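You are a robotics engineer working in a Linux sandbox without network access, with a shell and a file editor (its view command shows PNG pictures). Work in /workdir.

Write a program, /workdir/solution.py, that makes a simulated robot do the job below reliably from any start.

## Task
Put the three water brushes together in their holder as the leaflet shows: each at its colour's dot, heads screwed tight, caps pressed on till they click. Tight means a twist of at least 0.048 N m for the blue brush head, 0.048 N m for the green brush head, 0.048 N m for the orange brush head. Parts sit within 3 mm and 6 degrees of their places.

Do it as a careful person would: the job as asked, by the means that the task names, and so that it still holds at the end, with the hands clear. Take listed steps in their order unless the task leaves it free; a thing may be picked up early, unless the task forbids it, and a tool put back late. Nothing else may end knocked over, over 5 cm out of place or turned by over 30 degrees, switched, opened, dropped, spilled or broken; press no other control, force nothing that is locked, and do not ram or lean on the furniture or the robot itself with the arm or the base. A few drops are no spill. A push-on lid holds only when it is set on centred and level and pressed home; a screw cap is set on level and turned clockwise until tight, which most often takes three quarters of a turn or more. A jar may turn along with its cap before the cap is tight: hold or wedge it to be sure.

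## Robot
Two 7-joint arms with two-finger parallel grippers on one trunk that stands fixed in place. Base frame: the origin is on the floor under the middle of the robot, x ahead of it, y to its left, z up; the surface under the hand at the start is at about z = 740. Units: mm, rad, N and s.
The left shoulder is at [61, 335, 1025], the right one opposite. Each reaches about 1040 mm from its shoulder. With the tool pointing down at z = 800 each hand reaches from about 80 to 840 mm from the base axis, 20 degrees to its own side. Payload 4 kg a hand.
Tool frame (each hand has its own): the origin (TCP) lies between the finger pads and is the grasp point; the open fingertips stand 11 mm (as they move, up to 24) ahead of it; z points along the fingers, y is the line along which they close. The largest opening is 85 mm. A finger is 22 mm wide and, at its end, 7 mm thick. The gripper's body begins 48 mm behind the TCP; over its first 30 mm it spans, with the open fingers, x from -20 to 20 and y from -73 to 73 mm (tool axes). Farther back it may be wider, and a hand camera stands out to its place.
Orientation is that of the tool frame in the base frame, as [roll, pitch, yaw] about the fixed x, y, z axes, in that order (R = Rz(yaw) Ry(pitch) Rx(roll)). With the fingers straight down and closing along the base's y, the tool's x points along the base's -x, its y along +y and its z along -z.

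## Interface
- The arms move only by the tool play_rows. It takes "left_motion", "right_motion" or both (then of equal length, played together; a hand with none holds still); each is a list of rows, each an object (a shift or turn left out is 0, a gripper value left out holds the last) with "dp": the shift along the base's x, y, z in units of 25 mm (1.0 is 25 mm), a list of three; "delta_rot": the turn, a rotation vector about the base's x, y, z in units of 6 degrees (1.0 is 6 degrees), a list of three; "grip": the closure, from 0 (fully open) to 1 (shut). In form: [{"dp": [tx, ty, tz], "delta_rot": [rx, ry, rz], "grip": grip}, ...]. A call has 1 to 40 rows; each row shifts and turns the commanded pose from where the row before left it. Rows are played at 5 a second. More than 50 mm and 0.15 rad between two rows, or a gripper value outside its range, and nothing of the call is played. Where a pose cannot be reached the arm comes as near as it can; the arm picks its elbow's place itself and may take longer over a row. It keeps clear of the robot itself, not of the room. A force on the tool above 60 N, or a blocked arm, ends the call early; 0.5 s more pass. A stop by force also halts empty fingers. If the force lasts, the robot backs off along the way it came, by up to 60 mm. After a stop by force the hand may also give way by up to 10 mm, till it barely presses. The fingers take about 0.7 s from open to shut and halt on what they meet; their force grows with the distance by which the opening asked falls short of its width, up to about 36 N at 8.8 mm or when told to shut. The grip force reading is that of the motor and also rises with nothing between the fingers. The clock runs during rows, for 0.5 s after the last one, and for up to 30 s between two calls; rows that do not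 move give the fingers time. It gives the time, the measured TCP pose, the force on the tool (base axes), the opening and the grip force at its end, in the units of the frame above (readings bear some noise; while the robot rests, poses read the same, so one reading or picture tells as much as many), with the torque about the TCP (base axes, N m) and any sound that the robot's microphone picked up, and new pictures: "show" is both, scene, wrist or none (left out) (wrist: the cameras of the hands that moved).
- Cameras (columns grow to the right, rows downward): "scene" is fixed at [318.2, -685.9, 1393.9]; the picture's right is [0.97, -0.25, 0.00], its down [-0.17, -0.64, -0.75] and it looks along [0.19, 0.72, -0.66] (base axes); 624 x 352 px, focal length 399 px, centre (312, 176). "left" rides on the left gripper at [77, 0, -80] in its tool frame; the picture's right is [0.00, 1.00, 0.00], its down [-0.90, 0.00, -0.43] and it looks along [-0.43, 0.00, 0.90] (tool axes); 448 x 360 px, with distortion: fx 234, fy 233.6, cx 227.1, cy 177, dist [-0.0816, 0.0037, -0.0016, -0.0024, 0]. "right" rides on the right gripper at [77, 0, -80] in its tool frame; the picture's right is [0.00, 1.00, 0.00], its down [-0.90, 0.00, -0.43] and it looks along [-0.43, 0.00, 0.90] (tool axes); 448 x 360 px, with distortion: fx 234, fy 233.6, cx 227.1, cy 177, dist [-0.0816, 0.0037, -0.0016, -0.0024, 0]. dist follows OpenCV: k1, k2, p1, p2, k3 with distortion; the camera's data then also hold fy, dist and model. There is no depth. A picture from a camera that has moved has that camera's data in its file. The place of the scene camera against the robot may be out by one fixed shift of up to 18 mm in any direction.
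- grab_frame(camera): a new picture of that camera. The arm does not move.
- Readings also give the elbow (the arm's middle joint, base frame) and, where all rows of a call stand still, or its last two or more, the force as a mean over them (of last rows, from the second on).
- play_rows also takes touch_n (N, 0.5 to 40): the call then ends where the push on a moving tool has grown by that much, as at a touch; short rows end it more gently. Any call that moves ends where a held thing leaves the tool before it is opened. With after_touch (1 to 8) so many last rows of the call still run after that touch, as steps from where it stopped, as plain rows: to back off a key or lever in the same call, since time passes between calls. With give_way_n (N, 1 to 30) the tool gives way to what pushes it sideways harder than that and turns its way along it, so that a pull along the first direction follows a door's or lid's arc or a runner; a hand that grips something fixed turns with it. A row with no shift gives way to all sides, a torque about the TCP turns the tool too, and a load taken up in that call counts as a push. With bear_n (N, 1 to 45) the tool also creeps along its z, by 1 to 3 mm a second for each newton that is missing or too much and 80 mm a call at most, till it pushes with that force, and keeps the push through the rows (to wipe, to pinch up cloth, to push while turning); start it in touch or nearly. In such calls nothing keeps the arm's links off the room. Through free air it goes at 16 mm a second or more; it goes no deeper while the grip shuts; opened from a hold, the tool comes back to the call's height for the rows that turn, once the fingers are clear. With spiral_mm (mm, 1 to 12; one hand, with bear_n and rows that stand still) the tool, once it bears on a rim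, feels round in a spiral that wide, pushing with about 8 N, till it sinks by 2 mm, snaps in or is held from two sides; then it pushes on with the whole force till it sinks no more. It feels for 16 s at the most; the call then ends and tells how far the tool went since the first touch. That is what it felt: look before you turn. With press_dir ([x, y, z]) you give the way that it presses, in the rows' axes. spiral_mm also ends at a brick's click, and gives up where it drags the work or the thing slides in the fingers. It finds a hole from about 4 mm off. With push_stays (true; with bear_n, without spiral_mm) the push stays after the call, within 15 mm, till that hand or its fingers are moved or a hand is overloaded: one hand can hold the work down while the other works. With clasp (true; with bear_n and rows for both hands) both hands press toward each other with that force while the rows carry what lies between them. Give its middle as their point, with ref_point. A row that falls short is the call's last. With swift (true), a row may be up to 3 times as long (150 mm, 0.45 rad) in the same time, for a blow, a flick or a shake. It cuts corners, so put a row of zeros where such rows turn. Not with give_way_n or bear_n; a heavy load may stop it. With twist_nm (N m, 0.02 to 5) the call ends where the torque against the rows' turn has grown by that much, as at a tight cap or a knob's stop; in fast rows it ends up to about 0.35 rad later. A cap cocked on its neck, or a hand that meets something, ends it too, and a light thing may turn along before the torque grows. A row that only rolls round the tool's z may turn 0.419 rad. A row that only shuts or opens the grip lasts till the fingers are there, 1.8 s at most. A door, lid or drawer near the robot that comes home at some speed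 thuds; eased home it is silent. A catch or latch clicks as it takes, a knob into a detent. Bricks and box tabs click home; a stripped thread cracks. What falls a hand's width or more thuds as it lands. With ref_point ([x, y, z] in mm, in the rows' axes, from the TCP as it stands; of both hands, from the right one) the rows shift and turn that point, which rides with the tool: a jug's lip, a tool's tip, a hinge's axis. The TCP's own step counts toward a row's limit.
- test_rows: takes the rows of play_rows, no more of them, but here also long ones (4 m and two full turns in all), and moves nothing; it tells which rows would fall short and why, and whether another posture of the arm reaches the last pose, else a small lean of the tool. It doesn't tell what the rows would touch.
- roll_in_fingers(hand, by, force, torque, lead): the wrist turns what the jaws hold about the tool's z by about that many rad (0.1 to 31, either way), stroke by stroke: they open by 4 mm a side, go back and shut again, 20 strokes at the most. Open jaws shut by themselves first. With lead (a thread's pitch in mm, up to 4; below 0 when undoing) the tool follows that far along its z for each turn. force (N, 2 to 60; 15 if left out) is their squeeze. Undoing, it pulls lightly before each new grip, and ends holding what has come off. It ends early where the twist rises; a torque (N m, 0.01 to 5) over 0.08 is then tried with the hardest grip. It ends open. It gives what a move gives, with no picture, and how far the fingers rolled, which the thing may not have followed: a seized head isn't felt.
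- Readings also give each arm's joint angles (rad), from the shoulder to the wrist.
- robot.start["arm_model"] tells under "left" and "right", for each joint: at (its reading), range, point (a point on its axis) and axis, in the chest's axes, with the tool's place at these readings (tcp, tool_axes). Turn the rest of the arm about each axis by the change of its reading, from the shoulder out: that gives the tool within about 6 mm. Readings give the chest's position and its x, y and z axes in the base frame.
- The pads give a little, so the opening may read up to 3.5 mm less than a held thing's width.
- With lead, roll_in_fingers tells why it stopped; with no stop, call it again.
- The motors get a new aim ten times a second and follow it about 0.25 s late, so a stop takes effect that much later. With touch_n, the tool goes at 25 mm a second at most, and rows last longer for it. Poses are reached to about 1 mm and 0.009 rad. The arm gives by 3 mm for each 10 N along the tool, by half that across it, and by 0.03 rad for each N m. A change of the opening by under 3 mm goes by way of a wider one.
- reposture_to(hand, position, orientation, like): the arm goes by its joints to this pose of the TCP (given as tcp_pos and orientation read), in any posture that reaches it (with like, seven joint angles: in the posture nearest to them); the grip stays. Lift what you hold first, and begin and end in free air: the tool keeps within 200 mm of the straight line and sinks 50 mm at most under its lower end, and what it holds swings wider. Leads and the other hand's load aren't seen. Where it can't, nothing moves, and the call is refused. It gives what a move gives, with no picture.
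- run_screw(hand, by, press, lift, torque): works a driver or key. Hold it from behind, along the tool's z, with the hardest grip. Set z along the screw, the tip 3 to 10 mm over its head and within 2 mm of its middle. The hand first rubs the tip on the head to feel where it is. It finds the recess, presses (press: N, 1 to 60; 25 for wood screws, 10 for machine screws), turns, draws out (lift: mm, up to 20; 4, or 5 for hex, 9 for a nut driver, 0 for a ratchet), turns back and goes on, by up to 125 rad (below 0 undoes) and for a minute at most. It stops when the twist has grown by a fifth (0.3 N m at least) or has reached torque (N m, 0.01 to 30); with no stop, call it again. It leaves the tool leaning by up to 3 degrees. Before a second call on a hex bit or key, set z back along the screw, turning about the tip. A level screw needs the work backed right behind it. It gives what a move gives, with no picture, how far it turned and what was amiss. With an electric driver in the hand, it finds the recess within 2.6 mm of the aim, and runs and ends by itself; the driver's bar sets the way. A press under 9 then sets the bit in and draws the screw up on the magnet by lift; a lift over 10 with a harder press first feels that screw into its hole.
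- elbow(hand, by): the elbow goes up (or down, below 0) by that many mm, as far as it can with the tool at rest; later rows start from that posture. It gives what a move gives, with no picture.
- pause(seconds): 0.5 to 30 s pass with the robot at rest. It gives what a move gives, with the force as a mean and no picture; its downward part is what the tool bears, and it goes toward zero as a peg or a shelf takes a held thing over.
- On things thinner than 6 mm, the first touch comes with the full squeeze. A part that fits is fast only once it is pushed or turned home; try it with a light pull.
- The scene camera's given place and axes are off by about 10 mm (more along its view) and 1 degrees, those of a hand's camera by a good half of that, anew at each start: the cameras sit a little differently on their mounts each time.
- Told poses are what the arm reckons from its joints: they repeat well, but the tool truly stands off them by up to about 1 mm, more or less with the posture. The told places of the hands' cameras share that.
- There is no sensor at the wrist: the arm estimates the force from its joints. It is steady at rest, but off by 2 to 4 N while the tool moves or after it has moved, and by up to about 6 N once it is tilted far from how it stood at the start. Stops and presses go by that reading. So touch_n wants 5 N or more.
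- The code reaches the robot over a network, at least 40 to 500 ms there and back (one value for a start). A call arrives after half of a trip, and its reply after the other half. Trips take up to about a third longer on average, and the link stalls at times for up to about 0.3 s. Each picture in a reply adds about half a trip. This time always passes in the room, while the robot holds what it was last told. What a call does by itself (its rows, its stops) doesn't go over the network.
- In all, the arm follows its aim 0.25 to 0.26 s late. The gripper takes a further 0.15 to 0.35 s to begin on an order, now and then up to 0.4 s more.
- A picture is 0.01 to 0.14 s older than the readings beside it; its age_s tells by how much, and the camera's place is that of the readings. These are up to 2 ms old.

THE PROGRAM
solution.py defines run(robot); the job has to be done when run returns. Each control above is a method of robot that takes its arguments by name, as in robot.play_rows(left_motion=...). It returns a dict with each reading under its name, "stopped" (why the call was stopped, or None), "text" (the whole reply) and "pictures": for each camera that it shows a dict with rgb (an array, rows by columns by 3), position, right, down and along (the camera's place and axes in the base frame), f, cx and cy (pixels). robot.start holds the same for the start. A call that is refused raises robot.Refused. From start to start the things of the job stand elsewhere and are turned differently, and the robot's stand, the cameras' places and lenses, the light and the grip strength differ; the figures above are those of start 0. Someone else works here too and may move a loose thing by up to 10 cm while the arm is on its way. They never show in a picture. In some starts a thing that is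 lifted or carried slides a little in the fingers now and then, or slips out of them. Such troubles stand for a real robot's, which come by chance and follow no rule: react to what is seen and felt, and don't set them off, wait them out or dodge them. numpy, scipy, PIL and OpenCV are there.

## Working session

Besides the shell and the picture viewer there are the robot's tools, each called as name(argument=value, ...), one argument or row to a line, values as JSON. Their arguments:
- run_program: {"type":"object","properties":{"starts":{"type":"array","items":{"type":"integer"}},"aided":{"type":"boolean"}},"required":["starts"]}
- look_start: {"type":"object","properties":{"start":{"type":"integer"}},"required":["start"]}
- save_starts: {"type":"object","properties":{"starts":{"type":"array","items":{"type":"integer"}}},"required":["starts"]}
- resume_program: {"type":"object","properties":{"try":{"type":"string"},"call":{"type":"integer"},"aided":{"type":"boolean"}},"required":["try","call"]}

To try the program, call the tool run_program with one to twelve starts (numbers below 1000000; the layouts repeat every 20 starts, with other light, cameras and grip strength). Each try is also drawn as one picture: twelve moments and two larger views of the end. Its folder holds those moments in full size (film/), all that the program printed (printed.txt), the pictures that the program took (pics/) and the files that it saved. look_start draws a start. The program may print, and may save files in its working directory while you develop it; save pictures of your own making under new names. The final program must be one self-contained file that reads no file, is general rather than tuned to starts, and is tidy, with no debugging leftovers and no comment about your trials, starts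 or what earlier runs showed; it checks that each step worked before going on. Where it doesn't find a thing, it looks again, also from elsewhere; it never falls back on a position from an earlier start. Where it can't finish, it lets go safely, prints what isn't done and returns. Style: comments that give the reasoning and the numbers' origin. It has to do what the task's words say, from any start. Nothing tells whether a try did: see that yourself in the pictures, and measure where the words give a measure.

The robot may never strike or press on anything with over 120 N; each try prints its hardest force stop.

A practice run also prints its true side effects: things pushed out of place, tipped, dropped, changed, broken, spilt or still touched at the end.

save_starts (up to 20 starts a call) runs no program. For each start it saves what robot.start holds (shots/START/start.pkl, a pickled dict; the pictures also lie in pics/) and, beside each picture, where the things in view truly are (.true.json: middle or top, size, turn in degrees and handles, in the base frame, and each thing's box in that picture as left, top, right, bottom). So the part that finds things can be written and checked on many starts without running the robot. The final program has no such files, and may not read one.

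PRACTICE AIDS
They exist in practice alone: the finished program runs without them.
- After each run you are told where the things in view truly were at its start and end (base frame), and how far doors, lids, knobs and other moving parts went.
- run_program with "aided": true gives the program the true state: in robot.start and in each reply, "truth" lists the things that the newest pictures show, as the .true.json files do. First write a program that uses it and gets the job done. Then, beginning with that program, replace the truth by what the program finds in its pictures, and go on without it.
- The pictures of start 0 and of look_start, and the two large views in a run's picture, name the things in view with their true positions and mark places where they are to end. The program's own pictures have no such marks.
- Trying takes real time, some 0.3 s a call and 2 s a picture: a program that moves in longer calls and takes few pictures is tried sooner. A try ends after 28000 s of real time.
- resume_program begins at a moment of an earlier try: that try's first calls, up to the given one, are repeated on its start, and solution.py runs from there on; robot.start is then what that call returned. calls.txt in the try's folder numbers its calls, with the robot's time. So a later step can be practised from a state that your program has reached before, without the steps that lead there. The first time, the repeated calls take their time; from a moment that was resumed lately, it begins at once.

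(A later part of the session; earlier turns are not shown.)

```bash
cd /workdir; cat src/20_vision.py
```

```text
# ---------------------------------------------------------------------------- pictures

WOOD_CHROMA = np.array([0.08, -0.14])   # log(R/G), log(B/G) of the board under white light
DARK_FLOOR = 4.0                        # grey levels added, so that noise in black has no hue


def ramp(x, low, high):
    return np.clip((x - low) / (high - low), 0.0, 1.0)


class Lens:
    """What is learnt about one camera: its true seat on its mount, and its colour cast."""

    def __init__(self):
        self.seat = np.zeros(6)
        self.cast = np.zeros(2)


class View:
    """One picture with its camera, and for each part colour a map (0..1) of where it shows."""

    def __init__(self, picture, lens, tool, opening):
        self.lens, self.tool, self.opening = lens, tool, opening
        self.rgb = np.asarray(picture["rgb"], np.float32)
        axes = np.array([picture[k] for k in ("right", "down", "along")], float).T
        self.told = Pose(picture["position"], Rotation.from_matrix(axes).as_matrix())
        self.focal = np.array([picture["f"], picture.get("fy", picture["f"])], float)
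        self.centre = np.array([picture["cx"], picture["cy"]], float)
        self.dist = np.array(picture.get("dist", np.zeros(5)), float)
        self.size = np.array(self.rgb.shape[1::-1])
        self.paint()

    def paint(self):
        log = np.log(cv2.GaussianBlur(self.rgb, (0, 0), 0.7) + DARK_FLOOR)
        r = log[..., 0] - log[..., 1] - float(self.lens.cast[0])
        b = log[..., 2] - log[..., 1] - float(self.lens.cast[1])
        self.red, self.blue, self.light = r, b, log.mean(axis=2)
        # In (r, b) the plastics lie near: green (-0.7, -0.5), blue (-0.5, 0.55), orange
        # (0.6, -0.9); gloss draws them toward (0, 0). The brown holder has the hue of orange
        # but is darker and paler, so the darker a pixel, the purer it must be to count.
        brown = np.interp(log[..., 0], [3.0, 4.0, 5.0, 5.4], [1.55, 1.05, 0.85, 0.6])
        self.maps = {
            "green": ramp(-r, 0.08, 0.36) * ramp(-b, -0.1, 0.05),
            "blue": ramp(b - r, 0.15, 0.55) * ramp(b + 0.4 * r, 0.0, 0.12),
            "orange": ramp(r - b - brown, -0.18, 0.18) * ramp(r, 0.12, 0.25),
        }
        # Blur carries orange some pixels into the dark wood, so it ends where it is half as bright.
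        bright = cv2.dilate(self.rgb[..., 0] * self.maps["orange"], np.ones((7, 7), np.uint8))
        self.maps["orange"] *= ramp(self.rgb[..., 0] / (bright + 1.0), 0.35, 0.6)
        # Where glare or a mirrored board pales a part, it is still tinted more than its ground.
        self.tints = {"green": -1.2 * r - 0.3 * b, "blue": b - r, "orange": 0.7 * (r - b)}

    @property
    def camera(self):
        return self.told.nudged(self.lens.seat)

    def pixels(self, seen):
        """Pixels of points given in the camera's own frame (OpenCV's lens model)."""
        xy = seen[..., :2] / np.maximum(seen[..., 2:], 1.0)
        xy = xy / np.maximum(1.0, np.linalg.norm(xy, axis=-1, keepdims=True) / 1.9)
        x, y = xy[..., 0], xy[..., 1]
        k1, k2, p1, p2, k3 = self.dist
        rr = x * x + y * y
        radial = 1 + rr * (k1 + rr * (k2 + rr * k3))
        u = x * radial + 2 * p1 * x * y + p2 * (rr + 2 * x * x)
        v = y * radial + 2 * p2 * x * y + p1 * (rr + 2 * y * y)
        return np.stack([u, v], axis=-1) * self.focal + self.centre

    def project(self, points):
        return self.pixels(self.camera.local(points))

    def rays(self, px):
        px = np.asarray(px, float)
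        seen = np.concatenate([(px - self.centre) / self.focal, np.ones(px.shape[:-1] + (1,))], -1)
        for _ in range(12):
            seen[..., :2] += (px - self.pixels(seen)) / self.focal
        return seen @ self.camera.R.T

    def on_level(self, px, z):
        """Where the pixels' rays meet the level z."""
        origin, rays = self.camera.p, self.rays(px)
        return origin + rays * ((z - origin[2]) / np.minimum(rays[..., 2:], -0.02))

    def inside(self, px, margin=0.0):
        return np.all((px >= margin) & (px <= self.size - 1 - margin), axis=-1)

    def sample(self, image, px):
        grid = np.asarray(px, np.float32).reshape(len(px), -1, 2)
        out = cv2.remap(image, grid, None, cv2.INTER_LINEAR, borderMode=cv2.BORDER_REPLICATE)
        return out.reshape(np.shape(px)[:-1] + image.shape[2:])

    def blobs(self, colour, least):
        count, labels, stats, _ = cv2.connectedComponentsWithStats(
            (self.maps[colour] > 0.5).astype(np.uint8))
        return [np.argwhere(labels == i)[:, ::-1].astype(float)
                for i in range(1, count) if stats[i, cv2.CC_STAT_AREA] >= least]

    def edges(self, image, px, normals, reach, least):
        """Along each outward normal, the place where `image` steps down by `least` or more.

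        The step is found in `image`; its place is then refined to a part of a pixel by seeing
        how the colours on its two sides mix.
        """
        t = np.arange(-reach - 2.0, reach + 2.01, 0.5)
        profile = self.sample(image, px[:, None] + t[:, None] * normals[:, None])
        step = (profile[:, :-8] + profile[:, 2:-6] - profile[:, 6:-2] - profile[:, 8:]) / 2
        t = t[4:-4]
        best = np.argmax(step * (1 - 0.4 * np.abs(t) / reach), axis=1)
        good = step[np.arange(len(px)), best] > least
        offset, t = t[best], np.arange(-2.5, 2.51, 0.5)
        for _ in range(2):
            rgb = self.sample(self.rgb, px[:, None] + (offset[:, None] + t)[..., None] * normals[:, None])
            outer = rgb[:, -2:].mean(axis=1, keepdims=True)
            span = rgb[:, :2].mean(axis=1, keepdims=True) - outer
            share = ((rgb[:, 2:-2] - outer) * span).sum(-1) / ((span * span).sum(-1) + 1.0)
            offset = offset + 0.5 * np.clip(share, 0.0, 1.0).sum(axis=1) - 1.75
        found = px + offset[:, None] * normals
        return found, good & self.inside(found, 3.0)


def learn_cast(view, holder):
    """Take the camera's colour cast from the bare board round the holder."""
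    spots = [(x, y, -HOLDER_HIGH) for x in (-150, -120, -90, -60, 60, 90, 120) for y in range(-140, 141, 10)]
    px = view.project(holder.at(spots))
    px = px[view.inside(px)]
    light, top = view.sample(view.light, px), view.sample(view.rgb, px).max(axis=1)
    px = px[(light > np.median(light) - 0.3) & (top < 245)]       # neither fingers nor burnt out
    if len(px) > 10:
        chroma = np.array([np.median(view.sample(m, px)) for m in (view.red, view.blue)])
        view.lens.cast = np.clip(view.lens.cast + chroma - WOOD_CHROMA, -0.25, 0.25)
        view.paint()


def settle(residuals, start, spread, scale=0.5):
    """Robust least squares; `spread` is how far each unknown is expected to be from zero.

    Neighbouring edge points err alike, so each is counted as being good to 1.5 px only.
    """
    spread = np.asarray(spread, float)

    def cost(x):
        miss = residuals(x * spread)
        miss = np.sign(miss) * scale * np.sqrt(np.log1p((miss / scale) ** 2))     # Cauchy's loss
        return np.concatenate([miss / 1.5, x])
    return least_squares(cost, np.asarray(start, float) / spread, max_nfev=12).x * spread


# ---------------------------------------------------------------------------- the holder

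RING_POINTS = 24
RING = np.array([about_z(a)[:, 0] for a in np.arange(0, 360, 360 / RING_POINTS)])


def holder_guesses(view, top_z):
    """Poses (with each colour's slot) that the blue and the green dot in the picture allow."""
    def dots(colour):
        spots = [view.on_level(blob, top_z) for blob in view.blobs(colour, 4)]
        return [s.mean(axis=0) for s in spots if np.ptp(s, axis=0).max() < 4 * DOT_R]

    for blue, green, order in itertools.product(dots("blue"), dots("green"), itertools.permutations(SLOTS)):
        slot = dict(zip(COLOURS, order))
        apart = slot["blue"] - slot["green"]
        if abs(np.linalg.norm(blue - green) / abs(apart) - 1) < 0.2:
            rot = about_z(heading((blue - green) / apart) - 90)
            pose = Pose((blue + green) / 2 - rot @ [DOT_X, (slot["blue"] + slot["green"]) / 2, 0], rot)
            if view.sample(view.red, view.project(pose.at([(DOT_X, slot["orange"], 0)])))[0] > 0.15:
                yield pose, slot


def spot_holder(view, top_z, filled=()):
    """The holder's pose, slots and edge points in a picture, or None.

    The leaflet shows dots too, so a guess counts only if the dots and holes all have their
    edges where the holder's measures put them.
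    """
    best, best_share = None, 0.5
    for guess, slot in holder_guesses(view, top_z):
        pose, evidence, shares = fit_holder(view, guess, slot, filled, (5, 5, 10, 0.015, 0.015, 0.05))
        share = np.sort(shares)[:2 + 2 * len(filled)].mean()
        if share > best_share:
            best, best_share = (pose, slot, evidence), share
    return best


def holder_edges(view, holder, slot, filled, reach):
    """Points on the dots, the empty holes and the top's rim, and where the picture has them.

    Each point also gets a number: 0 to 2 for the dots, 3 to 5 for the holes, 6 for the rim.
    """
    def sides(half, middle, count):
        for i, sign in itertools.product((0, 1), (-1, 1)):
            out = sign * np.eye(3)[i]
            along = np.linspace(-0.7, 0.7, count)[:, None] * half[1 - i] * np.eye(3)[1 - i]
            yield middle + out * half[i] + along, np.tile(out, (count, 1))

    groups = []
    for i, (colour, y) in enumerate(slot.items()):
        image = view.light + view.red if colour == "orange" else view.maps[colour]
        groups.append((i, image, [DOT_X, y, 0] + DOT_R * RING, RING))
        if colour not in filled:
            groups += [(3 + i, -view.light, *side)
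                       for side in sides(HOLE_HALF, np.array([0, y, 0]), RING_POINTS // 4)]
    eye = holder.local(view.camera.p)
    for points, out in sides(HOLDER_HALF, np.zeros(3), 20):
        if (eye - points[0]) @ out[0] < -5:          # only a far rim stands against the board
            groups.append((6, -view.light, points, out))
    found = []
    for number, image, points, out in groups:
        px = view.project(holder.at(points))
        tangent = view.project(holder.at(points + 0.1 * np.cross(UP, out))) - px
        normals = unit(tangent[:, ::-1] * [1, -1])
        normals *= np.sign(((view.project(holder.at(points + 0.1 * out)) - px) * normals).sum(1))[:, None]
        edge, good = view.edges(image, px, normals, reach, 0.22)
        found.append((points[good], normals[good], edge[good], np.full(good.sum(), number)))
    return [np.concatenate(column) for column in zip(*found)]


def fit_holder(view, holder, slot, filled=(), spread=(3, 3, 0.5, 0.001, 0.001, 0.03)):
    """Refine the holder's pose in one view.

    Gives the pose, the edge points that agree with it, and their share on each dot and hole.
    """
    step, camera = np.zeros(6), view.camera
    for reach in (6, 3, 2):
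        points, normals, edge, number = holder_edges(view, holder.nudged(step), slot, filled, reach)

        def miss(x):
            return ((view.pixels(camera.local(holder.nudged(x).at(points))) - edge) * normals).sum(1)
        step = settle(miss, step, spread, scale=reach / 4)
    agree = np.abs(miss(step)) < 1.0
    shares = np.bincount(number[agree], minlength=7)[:6] / RING_POINTS
    return holder.nudged(step), (points[agree], normals[agree], edge[agree]), shares


def calibrate(views, evidence, holder):
    """Find the camera's seat and the holder's pose from views with the wrist turned about.

    The description puts a hand's camera about 6 mm and 0.6 degrees off its given place. Each
    view also gets a small shift of its own, since the arm stands up to 1 mm off what it tells.
    """
    lens = views[0].lens

    def miss(x):
        pose = holder.nudged(np.r_[x[6:9], 0, 0, x[9]])
        return np.concatenate([
            ((view.pixels(view.told.nudged(x[:6]).local(pose.at(points) + shift)) - edge) * normals).sum(1)
            for view, (points, normals, edge), shift in zip(views, evidence, x[10:].reshape(-1, 3))])
    spread = np.r_[[5.0] * 3, [0.012] * 3, [20.0] * 3, 0.1, [0.25] * 3 * len(views)]
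    x = np.r_[lens.seat, np.zeros(len(spread) - 6)]
    for scale in (30.0, 0.5):
        x = settle(miss, x, spread, scale)
    lens.seat = x[:6]
    return holder.nudged(np.r_[x[6:9], 0, 0, x[9]]), float(np.abs(x[10:]).max())


# ---------------------------------------------------------------------------- the parts

def piece_points(kind):
    """The corners of each convex piece. A barrel is 13 x 16 in section, flat along its x."""
    a = np.radians(np.arange(0, 360, 11.25))
    circle = np.stack([np.cos(a), np.sin(a)], axis=1)
    flattened = np.sign(circle) * np.abs(circle) ** 0.8 * [13 / 16, 1]
    return [np.vstack([np.c_[r * (flattened if (kind, i) == ("barrel", 0) else circle), np.full(len(a), z)]
                       for z, r in rings]) for i, rings in enumerate(SHAPE[kind])]


PIECES = {kind: piece_points(kind) for kind in KINDS}


class Part:
    def __init__(self, kind, colour):
        self.kind, self.colour, self.name = kind, colour, f"{colour} {kind}"
        self.pose = None         # None while its place is not known
        self.last_seen = None
        self.done = False

    def lose(self):
        if self.pose is not None:
            self.last_seen = self.pose.p
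        self.pose, self.done = None, False


def outline(view, kind, pose):
    """Points (in the part's frame) on the rim of its coloured image, their pixels and normals."""
    seen_as = view.camera.inverse() * pose
    hulls = []
    for corners in PIECES[kind]:
        seen = seen_as.at(corners)
        if seen[:, 2].min() < 15:
            return np.zeros((0, 3)), np.zeros((0, 2)), np.zeros((0, 2))
        flat = seen[:, :2] / seen[:, 2:] * view.focal          # before the lens bends lines
        order = cv2.convexHull(flat.astype(np.float32), returnPoints=False).ravel()
        side = np.roll(flat[order], -1, axis=0) - flat[order]
        hulls.append((corners[order], flat[order], unit(side[:, ::-1] * [1, -1]), side))
    # Seen from the tip's side, the white piece stands before the coloured ones and bounds them too.
    white_leads = seen_as.inverse().p[2] > SHAPE[kind][-1][0][0]
    found = []
    for i, (corners, flat, normals, side) in enumerate(hulls[:COLOURED[kind] + white_leads]):
        ends = np.r_[0, np.cumsum(np.linalg.norm(side, axis=1))]
        s = np.linspace(0, ends[-1], int(np.clip(ends[-1] / 2, 12, 200)), endpoint=False)
        j = np.searchsorted(ends, s, side="right") - 1
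        share = ((s - ends[j]) / np.maximum(ends[j + 1] - ends[j], 1e-9))[:, None]
        at = flat[j] + share * side[j]
        beyond = np.full(len(s), np.inf)                       # px outside the nearest other piece
        for _, other, other_normals, _ in hulls[:i] + hulls[i + 1:]:
            beyond = np.minimum(beyond, ((at[:, None] - other) * other_normals).sum(-1).max(axis=1))
        outward = 1.0 if i < COLOURED[kind] else -1.0
        shows = outward * beyond > 1.0
        points = corners[j] + share * (np.roll(corners, -1, axis=0)[j] - corners[j])
        found.append((points[shows], outward * normals[j][shows]))
    points, normals = (np.vstack(column) for column in zip(*found))
    return points, view.pixels(seen_as.at(points)), normals


class Sight:
    """What one picture can tell about one part, leaving out where other things hide it.

    Nothing but the fingers comes before a held part, yet its own colour behind it hides its rim.
    """

    def __init__(self, scene, view, part, held=False):
        self.scene, self.view, self.kind = scene, view, part.kind
        self.map, self.tint = view.maps[part.colour], view.tints[part.colour]
        self.hidden = np.zeros(self.map.shape, np.uint8)
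        shapes = list(view.tool.at(box_corners(gripper_boxes(view.opening)[:8])))
        for other in scene.parts:
            if other is not part and other.pose is not None and (other.colour == part.colour or not held):
                shapes += [other.pose.at(corners) for corners in PIECES[other.kind]]
        shapes.append(scene.holder.at([DOT_X, scene.slot[part.colour], 0.0] + (DOT_R + 1.0) * RING))
        for corners in shapes:
            seen = view.camera.local(corners)
            if seen[:, 2].min() > 15:
                cv2.fillConvexPoly(self.hidden, cv2.convexHull(np.int32(view.pixels(seen).round())), 1)
        self.hidden = cv2.dilate(self.hidden, np.ones((3, 3), np.uint8))

    def taken_for(self, kind):
        other = copy.copy(self)
        other.kind = kind
        return other

    def shows(self, points):
        seen = self.view.camera.local(points)
        px = self.view.pixels(seen)
        free = self.view.inside(px, 3) & (seen[:, 2] > 15)
        column, row = np.int32(px[free].round()).T
        free[free] = self.hidden[row, column] == 0
        return free & ~self.scene.behind_wood(self.view.camera.p, points)

    def rim(self, pose):
        points, px, normals = outline(self.view, self.kind, pose)
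        keep = self.shows(pose.at(points))
        return points[keep], px[keep], normals[keep]

    def share(self, pose):
        """How much of the outline shows."""
        points = outline(self.view, self.kind, pose)[0]
        return self.shows(pose.at(points)).mean() if len(points) else 0.0

    def has(self, pose):
        """Whether the part's colour is where `pose` puts it; None if that place does not show."""
        points = pose.along(np.linspace(0.4, 1.6, 7) * MIDDLE[self.kind])
        points = points[self.shows(points)]
        if len(points) < 5:
            return None
        return bool(self.view.sample(self.map, self.view.project(points)).mean() > 0.2)

    def foot_offset(self, pose):
        """How far along its axis the part's foot shows beyond where `pose` puts it.

        Gives None if that place is hidden, and infinity if there is no foot within about 6 mm.
        """
        _, px, normals = self.rim(pose)
        foot, further = self.view.project(pose.along([0.0, -1.0]))
        at_foot, per_mm = normals @ unit(further - foot) > 0.8, np.linalg.norm(further - foot)
        if at_foot.sum() < 3 or per_mm < 0.4:
            return None
        px, normals = px[at_foot], normals[at_foot]
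        edge, good = self.view.edges(self.map, px, normals, np.ceil(6 * per_mm), 0.25)
        return np.median(((edge - px) * normals).sum(1)[good]) / per_mm if good.mean() > 0.5 else np.inf


def match(sights, pose, slack=0.0):
    """The share of the outline where the part's colour, or at least its tint, ends.

    Five points that count for nothing keep a glimpse from scoring as well as a full view. Colour
    where a head has its white bristles, as on a cap, halves the score.
    """
    total, count = 0.0, 5
    for sight in sights:
        view, (_, px, normals) = sight.view, sight.rim(pose)
        if len(px):
            inner, outer = (view.sample(sight.tint, px + out * normals) for out in (-1 - slack, 2 + slack))
            within, beyond = (view.sample(sight.map, px + out * normals) for out in (-1 - slack, 1.5 + slack))
            score = (np.maximum(ramp(inner - outer, 0.03, 0.15), within) * (1 - beyond)).sum()
            if sight.kind == "head":
                score *= 1 - 0.5 * view.sample(sight.map, view.project(pose.along([41.0, 43.0]))).min()
            total, count = total + score, count + len(px)
    return total / count


def fit_part(sights, pose, spread, reaches=(7, 3, 2)):
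    """Refine a part's pose on its outline; `spread` is per shift and turn in its own frame.

    Blur and shading make a part look a little fatter or thinner, which is fitted along.
    """
    pivot = np.array([0, 0, MIDDLE[sights[0].kind]])
    x = np.zeros(7)
    for reach in reaches:
        evidence = []
        for sight in sights:
            points, px, normals = sight.rim(pose.nudged(x[:6], pivot))
            if len(points):
                edge, good = sight.view.edges(sight.map, px, normals, reach, 0.3)
                evidence.append((sight.view, points[good], normals[good], edge[good]))
        if sum(len(e[1]) for e in evidence) < 8:
            break

        def miss(x):
            moved = pose.nudged(x[:6], pivot)
            return np.concatenate([((view.project(moved.at(points)) - edge) * normals).sum(1) + x[6]
                                   for view, points, normals, edge in evidence])
        x = settle(miss, x, np.r_[spread, 0.3], scale=reach / 4)
    return pose.nudged(x[:6], pivot)


def end_for_end(kind, pose):
    return pose * Pose([0, 0, 2 * MIDDLE[kind]], np.diag([1.0, -1.0, -1.0]))


def neck_sign(sights, pose):
    """Above 0 if the barrel's white neck is at the end where `pose` has it; 0 if it does not show.

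    The neck's log(B/R) is 0.13 or more above that of the wood beside it; the shadow at a foot
    gives up to 0.06. What is bluer than white counts as white.
    """
    votes = 0.0
    for sight, sign in itertools.product(sights, (1, -1)):
        end = pose if sign > 0 else end_for_end("barrel", pose)
        neck, view = end.along([96.0, 98.0]), sight.view
        aside = unit(np.cross(end.axis, neck[0] - view.camera.p))
        points = np.vstack([neck + mm * aside for mm in (-2.0, 0.0, 2.0, -10.0, 10.0)])
        if sight.shows(points).all():
            white = view.sample(view.blue - view.red, view.project(points)).clip(max=0.03)
            votes += sign * ramp(np.sort(white[:6])[3:].mean() - white[6:].mean(), 0.06, 0.13)
    return votes


def mouth_sign(sights, pose):
    """Above 0 if the cap's open end is at the foot of `pose`; 0 if neither end shows.

    The mouth is over three times as dark as the cap's side; the closed end is not.
    """
    darkness = {}
    for sight, sign in itertools.product(sights, (1, -1)):
        end = pose if sign > 0 else end_for_end("cap", pose)
        points, view = end.along([0.0, 14.0, 21.0, 28.0]), sight.view
        if angle_between(-end.axis, view.camera.p - end.p) < 68 and sight.shows(points).all():
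            light = view.sample(view.light, view.project(points))
            darkness.setdefault(sign, []).append(np.median(light[1:]) - light[0])
    return sum(sign * (np.median(values) - 1.0) for sign, values in darkness.items())
```

```bash
cd /workdir; cat src/30_arm.py src/40_plan.py
```

```text
# ---------------------------------------------------------------------------- the arms
# A stance is the tool's (x, y, z, yaw, tilt), as tool_pose takes them.

ROW_SHIFT, ROW_TURN = 40.0, 7.5    # a row may have 50 mm and 8.6 degrees
HEADROOM = 60.0                    # moves across pass over a standing head (52 mm), seen or not
HAND_GAP, LOAD_GAP = 15.0, 28.0    # on the way; a load gets more, since it may slide out a little
FEEL_PACE = 3.0                    # mm a row when feeling: a stop acts a row late, 3 mm are 10 N
ELBOW_RADIUS, ELBOW_ROOM = 55.0, 30.0
ELBOW_PACE = 60.0                  # swinging round, the elbow may move half as far again as the tool
NATURAL_JOINTS = [0.0, 0.35, 0.0, 1.5, 0.0, 1.3, 0.0]     # rad: elbow up, fingers down, nothing twisted
TOUCH = 6.0                        # N; the force reading is off by up to 4 N while the tool moves


def tool_at(stance):
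    return tool_pose(stance[:3], *stance[3:])


def lifted(stance, by):
    return stance + [0.0, 0.0, by, 0.0, 0.0]


def placing(local, point, yaw, tilt):
    """The stance that brings a point given in the tool's frame to `point`."""
    return np.r_[point - tool_pose(np.zeros(3), yaw, tilt).at(local), yaw, tilt]


def steps(corners, shift, swing):
    """Stances from the first corner (left out) to the last, at most so many mm and degrees apart."""
    found = []
    for a, b in zip(corners, corners[1:]):
        count = max(np.linalg.norm(b[:3] - a[:3]) / shift, np.linalg.norm(b[3:] - a[3:]) / swing, 1)
        found += list(np.linspace(a, b, 1 + int(np.ceil(count)))[1:])
    return found


def rows_along(tool, stances, swing):
    """Rows for play_rows, in its units of 25 mm and 6 degrees; a wider turn than `swing` is split."""
    rows = []
    for stance in stances:
        aim = tool_at(stance)
        rotvec = np.degrees(Rotation.from_matrix(aim.R @ tool.R.T).as_rotvec())
        count = 1 + int(np.linalg.norm(rotvec) / swing)
        rows += [{"dp": ((aim.p - tool.p) / 25 / count).tolist(),
                  "delta_rot": (rotvec / 6 / count).tolist()}] * count
        tool = aim
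    return rows


def has_click(reply):
    return any(sound in str(reply.get("heard")) for sound in ("snap", "click"))


class Load:
    """A part in the fingers, with its pose in the tool's frame."""

    def __init__(self, part, tool):
        held = tool.inverse() * part.pose
        # Closing, the fingers draw the part into their middle plane.
        tilt = np.degrees(np.arctan2(held.axis[0], held.axis[2]))
        self.part, self.held = part, Pose(held.p * [1, 0, 1], about_y(tilt))
        self.upright_tilt = wrap(180.0 - tilt)     # the tool's tilt that stands it on its foot
        self.width = None                          # as read when it was taken


class Arm:
    def __init__(self, robot, name, scene):
        self.robot, self.name, self.scene = robot, name, scene
        self.side = 1 if name == "left" else -1
        self.lens, self.load = Lens(), None
        self.holder = None                   # the holder's pose as this arm reckons it
        self.aim, self.setbacks = None, []   # the last goal, and those that led to trouble
        start = robot.start
        model = start["arm_model"][name]
        chain = np.vstack([np.array(model["point"])[[1, 3, 5]], model["tcp"]])
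        self.shoulder = Pose(start["chest position"], np.transpose(start["chest axes"])).at(chain[0])
        self.upper, self.fore, self.hand = np.linalg.norm(np.diff(chain, axis=0), axis=1)
        self.stance = np.zeros(5)
        self.read(start)

    def read(self, reply):
        name = self.name
        self.tool = Pose(reply[f"{name}_tcp_pos"],
                         Rotation.from_euler("xyz", reply[f"{name}_orientation"]).as_matrix())
        self.stance = self.near(np.r_[self.tool.p, yaw_and_tilt(self.tool)])
        self.opening, self.elbow = reply[f"{name}_grip_width"], reply[f"{name}_elbow"]
        self.joints = np.degrees(reply[f"{name}_joint angles"])
        self.roll = self.joints[6]
        if self.load:
            part = self.load.part
            part.pose = self.tool * self.load.held
            if "held thing left" in reply["text"] or self.opening < 3:
                self.load = None
                part.lose()
                raise Trouble(f"the {part.name} slipped out of the fingers")
        return reply

    def look(self):
        picture = self.robot.grab_frame(camera=self.name)["pictures"][self.name]
        return View(picture, self.lens, self.tool, self.opening)

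    def play(self, rows, **options):
        for first in range(0, len(rows), 40):
            reply = self.read(self.robot.play_rows(**{f"{self.name}_motion": rows[first:first + 40]}, **options))
            if reply["stopped"]:
                break
        return reply

    def set_opening(self, opening):
        self.play([{"grip": 1 - opening / FULL_OPENING}])

    def near(self, stance):
        """The same stance, with its yaw within half a turn of the present one."""
        return np.r_[stance[:3], self.stance[3] + wrap(stance[3] - self.stance[3]), stance[4]]

    def wall_gap(self, elbows):
        holder = self.scene.holder
        return WALL_Y - ELBOW_RADIUS - holder.local(elbows)[..., 1] if holder else ELBOW_PACE

    def play_off_the_wall(self, rows):
        """The arm swings its elbow as it likes, so a call has no more rows than the wall allows.

        An elbow that draws near the wall is raised, which brings it back over the shoulder.
        """
        if self.wall_gap(self.elbow) < ELBOW_ROOM:
            self.read(self.robot.elbow(hand=self.name, by=80.0))
        while rows:
            gap = self.wall_gap(self.elbow)
            count = max(1, int(gap / ELBOW_PACE))
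            if self.play(rows[:count])["stopped"]:
                raise Trouble(f"the {self.name} arm was stopped on its way")
            rows = rows[count:]
            if self.wall_gap(self.elbow) < min(gap - 2, ELBOW_ROOM + ELBOW_PACE):
                self.read(self.robot.elbow(hand=self.name, by=80.0))
                if self.wall_gap(self.elbow) < min(gap - 2, ELBOW_ROOM):
                    raise Trouble(f"the {self.name} elbow comes too near the wall")

    def follow(self, corners, pace=ROW_SHIFT):
        """Go through the corners, with a row of rest at each so that none is cut.

        Rows count from the commanded pose, which a touch or a press leaves up to 15 mm off the
        true one, so a first miss of that size is made up for.
        """
        for way in (corners, corners[-1:]):
            stops = [self.stance] + [corner for corner in way for _ in range(2)]
            self.play_off_the_wall(rows_along(self.tool, steps(stops, pace, ROW_TURN), 8.4))
            self.stance[3] += 360.0 * round((way[-1][3] - self.stance[3]) / 360.0)
            miss = np.abs(way[-1] - self.stance)
            if miss.max() < 3:
                return
            if miss.max() > 20:
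                break
        raise Trouble(f"the {self.name} arm did not get where it was sent")

    def rise(self, by):
        self.follow([lifted(self.stance, by)], pace=20.0)

    def centre(self, stance):
        """Settle on a stance near by. The arm sticks and slips, so each step goes 70 % of the way."""
        for _ in range(5):
            miss = self.near(stance) - self.stance
            if np.linalg.norm(miss[:2]) < 0.35 and abs(miss[2]) < 0.7:
                break
            share = 1.0 if np.linalg.norm(miss[:3]) > 2 else 0.7
            self.follow([self.stance + share * miss], pace=10.0)

    def feel(self, stance, force=TOUCH, pace=FEEL_PACE):
        """Go toward a stance until something is felt; gives whether a click was heard on the way.

        The reading's own error can end a call too, so a touch counts once it is felt twice.
        """
        clicked, touched_at = False, None
        for _ in range(6):
            corners = [self.stance, self.near(stance)]
            reply = self.play(rows_along(self.tool, steps(corners, pace, ROW_TURN), 8.4) + [{}], touch_n=force)
            clicked = clicked or has_click(reply)
            if not reply["stopped"] or touched_at is not None and np.linalg.norm(self.tool.p - touched_at) < 1:
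                break
            touched_at = self.tool.p
        return clicked

    def posture(self, stance):
        """How near a stance takes the arm to its limits (1 is at one), and the wrist's roll there.

        The elbow rests about 15 degrees outward of straight up, and can swing from there. The
        limits are those of arm_model: elbow straight or folded, wrist bent by 117 degrees or
        rolled by 175. A straight wrist is awkward too, since two of its joints then line up, and
        so is an elbow near the wall.
        """
        tool = tool_at(stance)
        span = tool.along(-self.hand) - self.shoulder
        far, line = np.linalg.norm(span), unit(span)
        along = min(self.upper, (far ** 2 + self.upper ** 2 - self.fore ** 2) / (2 * far))
        up, swing = unit(UP - line * line[2]), np.array([15.0, 0.0, 30.0, -15.0, 45.0, 60.0])
        aside = (np.outer(np.cos(np.radians(swing)), up)
                 + np.outer(np.sin(np.radians(swing)), self.side * np.cross(up, line)))
        elbows = self.shoulder + along * line + np.sqrt(self.upper ** 2 - along ** 2) * aside
        back = unit(tool.local(elbows) + [0.0, 0.0, self.hand])
        bend = np.degrees(np.arccos(-back[:, 2]))
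        roll = np.degrees(np.arctan2(self.side * back[:, 1], -back[:, 0]))
        strain = np.max([(bend - 85) / 30, (25 - bend) / 40, (np.abs(roll) - 110) / 65, np.abs(swing - 15) / 75,
                         (200 - self.wall_gap(elbows)) / 150], axis=0)
        return max(strain.min(), self.stretch(tool.along(-self.hand))), roll[0]

    def stretch(self, wrist):
        """How near the elbow is to being straight or folded, with the wrist at that point."""
        far = np.linalg.norm(wrist - self.shoulder)
        return max((far - (self.upper + self.fore - 135)) / 130, (350 - far) / 100)

    def yaw_for(self, point, roll):
        """The yaw that gives the wrist that roll, with the fingers down over a point."""
        return self.side * (self.posture(np.r_[point, 0.0, 0.0])[1] - roll)

    def clear_way(self, start, goal, opening, load):
        """The corners of the lowest clear way, straight up, across and straight down; or None."""
        def room(stances):
            tools = [tool_at(stance) for stance in stances]
            gap, height = self.scene.hand_gaps(tools, opening, load and load.part)
            if load:
                load_gap, load_height = self.scene.part_gaps(load.part, [tool * load.held for tool in tools])
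                gap, height = min(gap, load_gap - LOAD_GAP + HAND_GAP), min(height, load_height)
            return gap, height

        ends = [lifted(end, max(0.0, HEADROOM - room([end])[1])) for end in (start, goal)]
        for floor in self.scene.holder.p[2] + np.arange(50.0, 360.0, 25.0):
            a, b = (lifted(end, max(0.0, floor - end[2])) for end in ends)
            gap, height = room([a] + steps([a, b], 15.0, 8.0))
            if gap > HAND_GAP and height > HEADROOM - 3:
                return [a, b, goal]
        return None

    def ways(self, start, roll, goal, opening, load):
        """Clear ways to the goal, each with the roll that it ends with; the least wound first."""
        ends = []
        for turns in (-360.0, 0.0, 360.0):
            end = np.r_[goal[:3], start[3] + wrap(goal[3] - start[3]) + turns, goal[4]]
            rolls = [self.posture(stance)[1] for stance in [start] + steps([start, end], 150.0, 40.0)]
            end_roll = roll + wrap(np.diff(rolls)).sum()
            ends.append((max(abs(end_roll), 165.0) + 0.05 * abs(end[3] - start[3]), end_roll, end))
        for _, end_roll, end in sorted(ends, key=lambda entry: entry[0])[:2]:
            corners = self.clear_way(start, end, opening, load)
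            if corners:
                yield corners, end_roll

    def reaches(self, corners):
        rows = rows_along(self.tool, steps([self.stance] + corners, 300.0, 45.0), 60.0)
        try:
            return "every row is in reach" in self.robot.test_rows(**{f"{self.name}_motion": rows})["text"]
        except self.robot.Refused:       # too long a way for one test
            return False

    def travel(self, goal, opening=None, beyond=0.0):
        """Go to a stance by a clear way, from which the tool can still go `beyond` mm down.

        The fingers take the new opening at the top of the way. Gives whether there was a way.
        """
        self.aim, widest = goal, max(self.opening, opening or 0.0)
        for corners, _ in self.ways(self.stance, self.roll, goal, widest, self.load):
            if self.reaches(corners + [lifted(corners[-1], -beyond)]):
                corners = [b for a, b in zip([self.stance] + corners, corners) if np.abs(a - b).max() > 0.5]
                if opening is not None and abs(opening - self.opening) > 3:
                    if corners and np.allclose(corners[0][:2], self.stance[:2]):
                        self.follow([corners.pop(0)])
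                    self.set_opening(opening)
                if corners:
                    self.follow(corners)
                return True
        return False

    def is_wound(self):
        """Bent the other way at shoulder or wrist, or twisted, the arm meets its limits and swings wide."""
        return (self.joints[1] < -15 or self.joints[5] < 10 or np.abs(self.joints[[0, 2, 4]]).max() > 125
                or self.wall_gap(self.elbow) < ELBOW_ROOM)

    def unwind(self):
        """Take the natural posture, high over the table, from which every turn is open again."""
        self.rise(max(0.0, self.shoulder[2] + 50.0 - self.stance[2]))
        for point in (self.shoulder + [400.0, -self.side * 80.0, 50.0], self.tool.p):
            angles = Rotation.from_matrix(tool_pose(point, self.yaw_for(point, 0.0)).R).as_euler("xyz")
            with contextlib.suppress(self.robot.Refused):
                self.read(self.robot.reposture_to(hand=self.name, position=point.tolist(),
                                                  orientation=angles.tolist(), like=NATURAL_JOINTS))
                return


# ---------------------------------------------------------------------------- plans

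HOVER = 65.0              # over the grip, for the look before the fingers go down
OPENINGS = (30.0, 22.0)   # the narrow one is for crowded places
TOP_GRIP = {"head": 5.0, "cap": 8.0}      # from above, the fingertips end this far short of the foot
# A lying part is taken at a slant, so that a quarter turn of the wrist can stand it up. The pads
# meet it this far from its middle toward the hand, which leaves its foot free.
SLANTS, SLANT_GRIP = (60.0, 50.0, 40.0, 30.0), {"barrel": 14.0, "head": 2.0, "cap": 5.0}
MOST_TILT = 62.0          # beyond it the camera's stalk or the plug comes down to the board
TIP_ROOM = 2.0            # between the fingertips and what the part lies on
# What a part is put on reaches this far over its seat: hole's rim, barrel's neck, head's bristles.
ENTRY = {"barrel": HOLE_DEEP, "head": 9.0, "cap": 34.0}

SHOVES = (30.0, 55.0, 85.0)    # the longest frees a barrel's middle from another barrel beside it
RUN_UP = 5.0                   # between the fingers and a part's end before a shove

# `pose` is the part's pose that the plan was made for.
Plan = collections.namedtuple("Plan", "cost arm pose grip opening purpose goal")


def side_grip(kind, pose, yaw, tilt):
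    """A grip from the part's side, with the fingertips as far past its axis as a lying part allows."""
    tool = tool_pose(np.zeros(3), yaw, tilt)
    lengthwise = tool.axis @ pose.axis
    across = unit(tool.axis - lengthwise * pose.axis)
    # At a slant, it is one corner of the fingertips that leads.
    leading = PAD_HALF * np.sign(tool.R[:, 0] @ across) if tilt else 0.0
    height = MIDDLE[kind] - (SLANT_GRIP[kind] * np.sign(lengthwise) if tilt else 0.0)
    return placing([leading, 0.0, FINGERTIP], pose.along(height) + (LYING_AXIS[kind] - TIP_ROOM) * across, yaw, tilt)


def grips(kind, pose, cramped):
    """Stances in which a part might be taken, each with a charge for being unusual.

    In a cramped place the hand may lean away, stand off centre, or take a cap above the height
    of the board's edge and the brackets.
    """
    if not is_standing(pose):
        yaw = heading(pose.axis)
        turns = [(yaw, 0.0), (yaw + 180.0, 0.0), (yaw, 20.0), (yaw + 180.0, 20.0)] if cramped else [
            (yaw, tilt) for tilt in SLANTS]
        return [(abs(tilt - 45.0) / 60, side_grip(kind, pose, yaw, tilt)) for yaw, tilt in turns]
    if kind == "barrel" or pose.lean > 90:
        return [(0.0, side_grip(kind, pose, yaw, -40.0)) for yaw in range(0, 360, 30)] if cramped else []
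    tilts, asides = ((0.0, -20.0, -35.0, 20.0), (0.0, -5.0, 5.0)) if cramped else ([0.0], [0.0])
    variants = itertools.product(tilts, asides, (0.0, 13.0) if kind == "cap" else [0.0], range(0, 360, 15))
    return [(abs(tilt) / 100 + abs(aside) / 20 + higher / 40,
             placing([aside, 0.0, FINGERTIP], pose.along(TOP_GRIP[kind] + higher + abs(tilt) / 10), yaw, tilt))
            for tilt, aside, higher, yaw in variants]


def moved_along(stance, before, after):
    """The stance that is to a part's new pose what `stance` was to its old one."""
    turned = 0.0 if is_standing(after) else wrap(heading(after.axis) - heading(before.axis))
    return np.r_[after.p + about_z(turned) @ (stance[:3] - before.p), stance[3] + turned, stance[4]]


def stance_cost(arm, stance, opening, part):
    """The arm's strain, with charges for a tight fit and for setbacks; infinite if it will not do."""
    strain = arm.posture(stance)[0]
    if strain > 1:
        return np.inf
    gap, height = arm.scene.hand_gaps([tool_at(stance)], opening, part)
    if gap < 1.0 or height < TIP_ROOM - 1:
        return np.inf
    setbacks = sum(np.linalg.norm(stance[:2] - bad[:2]) < 25 and abs(wrap(stance[3] - bad[3])) < 25
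                   and abs(stance[4] - bad[4]) < 5 for bad in arm.setbacks)
    return max(strain, 0.3) + 1.5 * ramp(-gap, -10.0, 0.0) + 0.5 * setbacks


def grip_cost(arm, part, grip):
    """The cost of a grip with the opening that suits it; one that the camera cannot watch is dear."""
    cost, opening = min((stance_cost(arm, grip, opening, part) + 0.05 * (OPENINGS[0] - opening), opening)
                        for opening in OPENINGS)
    if np.isfinite(cost):
        eye = tool_at(grip).at(CAMERA)
        cost += sum(not arm.scene.in_view(part, eye + rise * UP) for rise in (0.0, HOVER))
    return cost, opening


def mounts(arm, load):
    """Stances that put the load on its seat, each with its cost."""
    part, tilt = load.part, load.upright_tilt
    seat = arm.scene.seat(part.kind, part.colour)
    if part.kind == "barrel":            # the hole is oblong, like the barrel
        yaws = heading(seat.R[:, 0]) + np.array([0.0, 180.0]) if abs(tilt) < MOST_TILT else []
    else:                                # screwing needs the wrist near the middle of its range
        rolls = range(-45, 46, 15) if part.kind == "head" else range(-120, 121, 20)
        in_line = abs(tilt) < 2 and abs(load.held.p[0]) < 2
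        yaws = [arm.yaw_for(seat.p, roll) for roll in rolls] if in_line else []
    over = 0.0 if part.kind == "barrel" else ENTRY[part.kind] + 10.0     # or the part below is in the way
    for yaw in yaws:
        goal = placing(load.held.p, seat.p, yaw, tilt)
        yield stance_cost(arm, lifted(goal, over), OPENINGS[0], part), goal


def stands(arm, load, arms):
    """The same for standing the load on the board, where some arm can carry it on to its seat."""
    part = load.part
    high = arm.scene.seat(part.kind, part.colour).raised(ENTRY[part.kind] + 2 * LOAD_GAP).p

    def stretch(other, point):
        return max(0.3, other.stretch(np.r_[point[:2], high[2] + other.hand + FINGERTIP]))

    def onward(spot):
        return max(stretch(arm, spot) - 0.4, min(max(stretch(other, spot), stretch(other, high)) for other in arms))

    def cost(spot):                      # nothing is gained by standing it where it stands already
        return 2 * onward(spot) + (part.pose.lean < 5 and np.linalg.norm(spot - part.pose.p) < 60)

    if part.kind != "barrel" and abs(load.upright_tilt) < MOST_TILT:
        for rank, spot in enumerate(arm.scene.free_spots(part, 35.0, cost)[:4]):
            for yaw in range(0, 360, 30):
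                goal = placing(load.held.p, spot, yaw, load.upright_tilt)
                yield stance_cost(arm, goal, OPENINGS[0], part) + 0.2 * rank, goal


def lays(arm, load, arms):
    """The same for laying it down; the cost includes that of the slanted grip that is to follow."""
    part, kind = load.part, load.part.kind
    tilt = min(wrap(load.upright_tilt + np.array([90.0, -90.0])), key=abs)
    for rank, spot in enumerate(arm.scene.free_spots(part, LENGTH[kind] / 2 + 20.0)[:6]):
        for yaw in range(0, 360, 30):
            goal = placing(load.held.along(MIDDLE[kind]), spot + LYING_AXIS[kind] * UP, yaw, tilt)
            cost = stance_cost(arm, goal, OPENINGS[0], part) + 0.1 * rank
            if np.isfinite(cost) and abs(tilt) < MOST_TILT:
                pose = tool_at(goal) * load.held
                grip = side_grip(kind, pose, heading(pose.axis), 50.0)
                yield cost + min(stance_cost(other, grip, OPENINGS[0], part) for other in arms), goal


def goals(arm, load, purpose, arms, yaw):
    """The best stances for a purpose, with their costs; less turning from `yaw` is a little better."""
    found = mounts(arm, load) if purpose == "mount" else {"stand": stands, "lay": lays}[purpose](arm, load, arms)
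    found = [(cost + abs(wrap(goal[3] - yaw)) / 900, goal) for cost, goal in found if np.isfinite(cost)]
    return sorted(found, key=lambda entry: entry[0])[:3]


def shoves(part, arms):
    """Plans to push a lying part lengthwise with shut fingers, to where there is room beside it.

    The camera leads, so that the part stays in view. A head is not pushed by its bristles.
    """
    scene, kind, pose = arms[0].scene, part.kind, part.pose
    level = scene.level(pose.along(MIDDLE[kind]))
    for sign, far in itertools.product((1,) if kind == "head" else (1, -1), SHOVES):
        way = sign * unit(pose.axis * [1, 1, 0])
        passed = [pose.shifted(mm * way) for mm in np.linspace(0.0, far, 12)]
        ends = passed[-1].along([0.0, LENGTH[kind]])
        # It may brush along what it lies against, but has to end wholly on the same level.
        if scene.part_gaps(part, passed)[0] < -4 or np.any(scene.level(ends) != level):
            continue
        then = min(stance_cost(arm, grip, OPENINGS[0], part)
                   for arm in arms for _, grip in grips(kind, passed[-1], cramped=True))
        behind = pose.along(LENGTH[kind] * (sign < 0)) - (PAD_HALF + RUN_UP) * way
        for arm, aside in itertools.product(arms, (0.0, -4.0, 4.0)):
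            first = placing([0.0, aside, FINGERTIP], np.r_[behind[:2], level + TIP_ROOM], heading(-way), 0.0)
            last = first + np.r_[(far + RUN_UP) * way, 0.0, 0.0]
            cost = max(stance_cost(arm, stance, 0.0, part) for stance in np.linspace(first, last, 8))
            if np.isfinite(cost + then):
                yield Plan(cost + then + far / 200, arm, pose, first, 0.0, "shove", last)


def plans(part, arms, busy):
    """Ways to bring a part nearer to its seat, the best first; the busy arm is preferred.

    A part that cannot be mounted as it is gripped is stood up, or else laid down more handily.
    One that cannot be gripped at all is pushed clear.
    """
    for cramped in (False, True):
        options, pose = [], part.pose
        for arm in arms:
            own = []
            for charge, grip in grips(part.kind, pose, cramped):
                cost, opening = grip_cost(arm, part, grip)
                cost += charge + 0.5 * (arm is not busy) + abs(wrap(grip[3] - arm.stance[3])) / 900
                if np.isfinite(cost):
                    own.append((cost, arm, grip, opening))
            options += sorted(own, key=lambda option: option[0])[:5]
        for purpose in ("mount", "stand", "lay"):
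            found = [Plan(cost + more, arm, pose, grip, opening, purpose, goal)
                     for cost, arm, grip, opening in options
                     for more, goal in goals(arm, Load(part, tool_at(grip)), purpose, arms, grip[3])[:2]]
            found.sort(key=lambda plan: plan.cost)
            yield from sorted((plan for arm in arms for plan in [p for p in found if p.arm is arm][:4]),
                              key=lambda plan: plan.cost)
    if not is_standing(part.pose):
        yield from sorted(shoves(part, arms), key=lambda plan: plan.cost)[:4]


def plan_works(plan, part):
    """Whether the arm itself agrees that it can go through the whole plan from where it is."""
    arm, load = plan.arm, Load(part, tool_at(plan.grip))
    for there, roll in arm.ways(arm.stance, arm.roll, lifted(plan.grip, HOVER), max(arm.opening, plan.opening), None):
        grip = lifted(there[-1], -HOVER)
        for onward, _ in arm.ways(grip, roll, plan.goal, WIDTH[part.kind], load):
            if arm.reaches(there + [grip] + onward):
                return True
    return False
```

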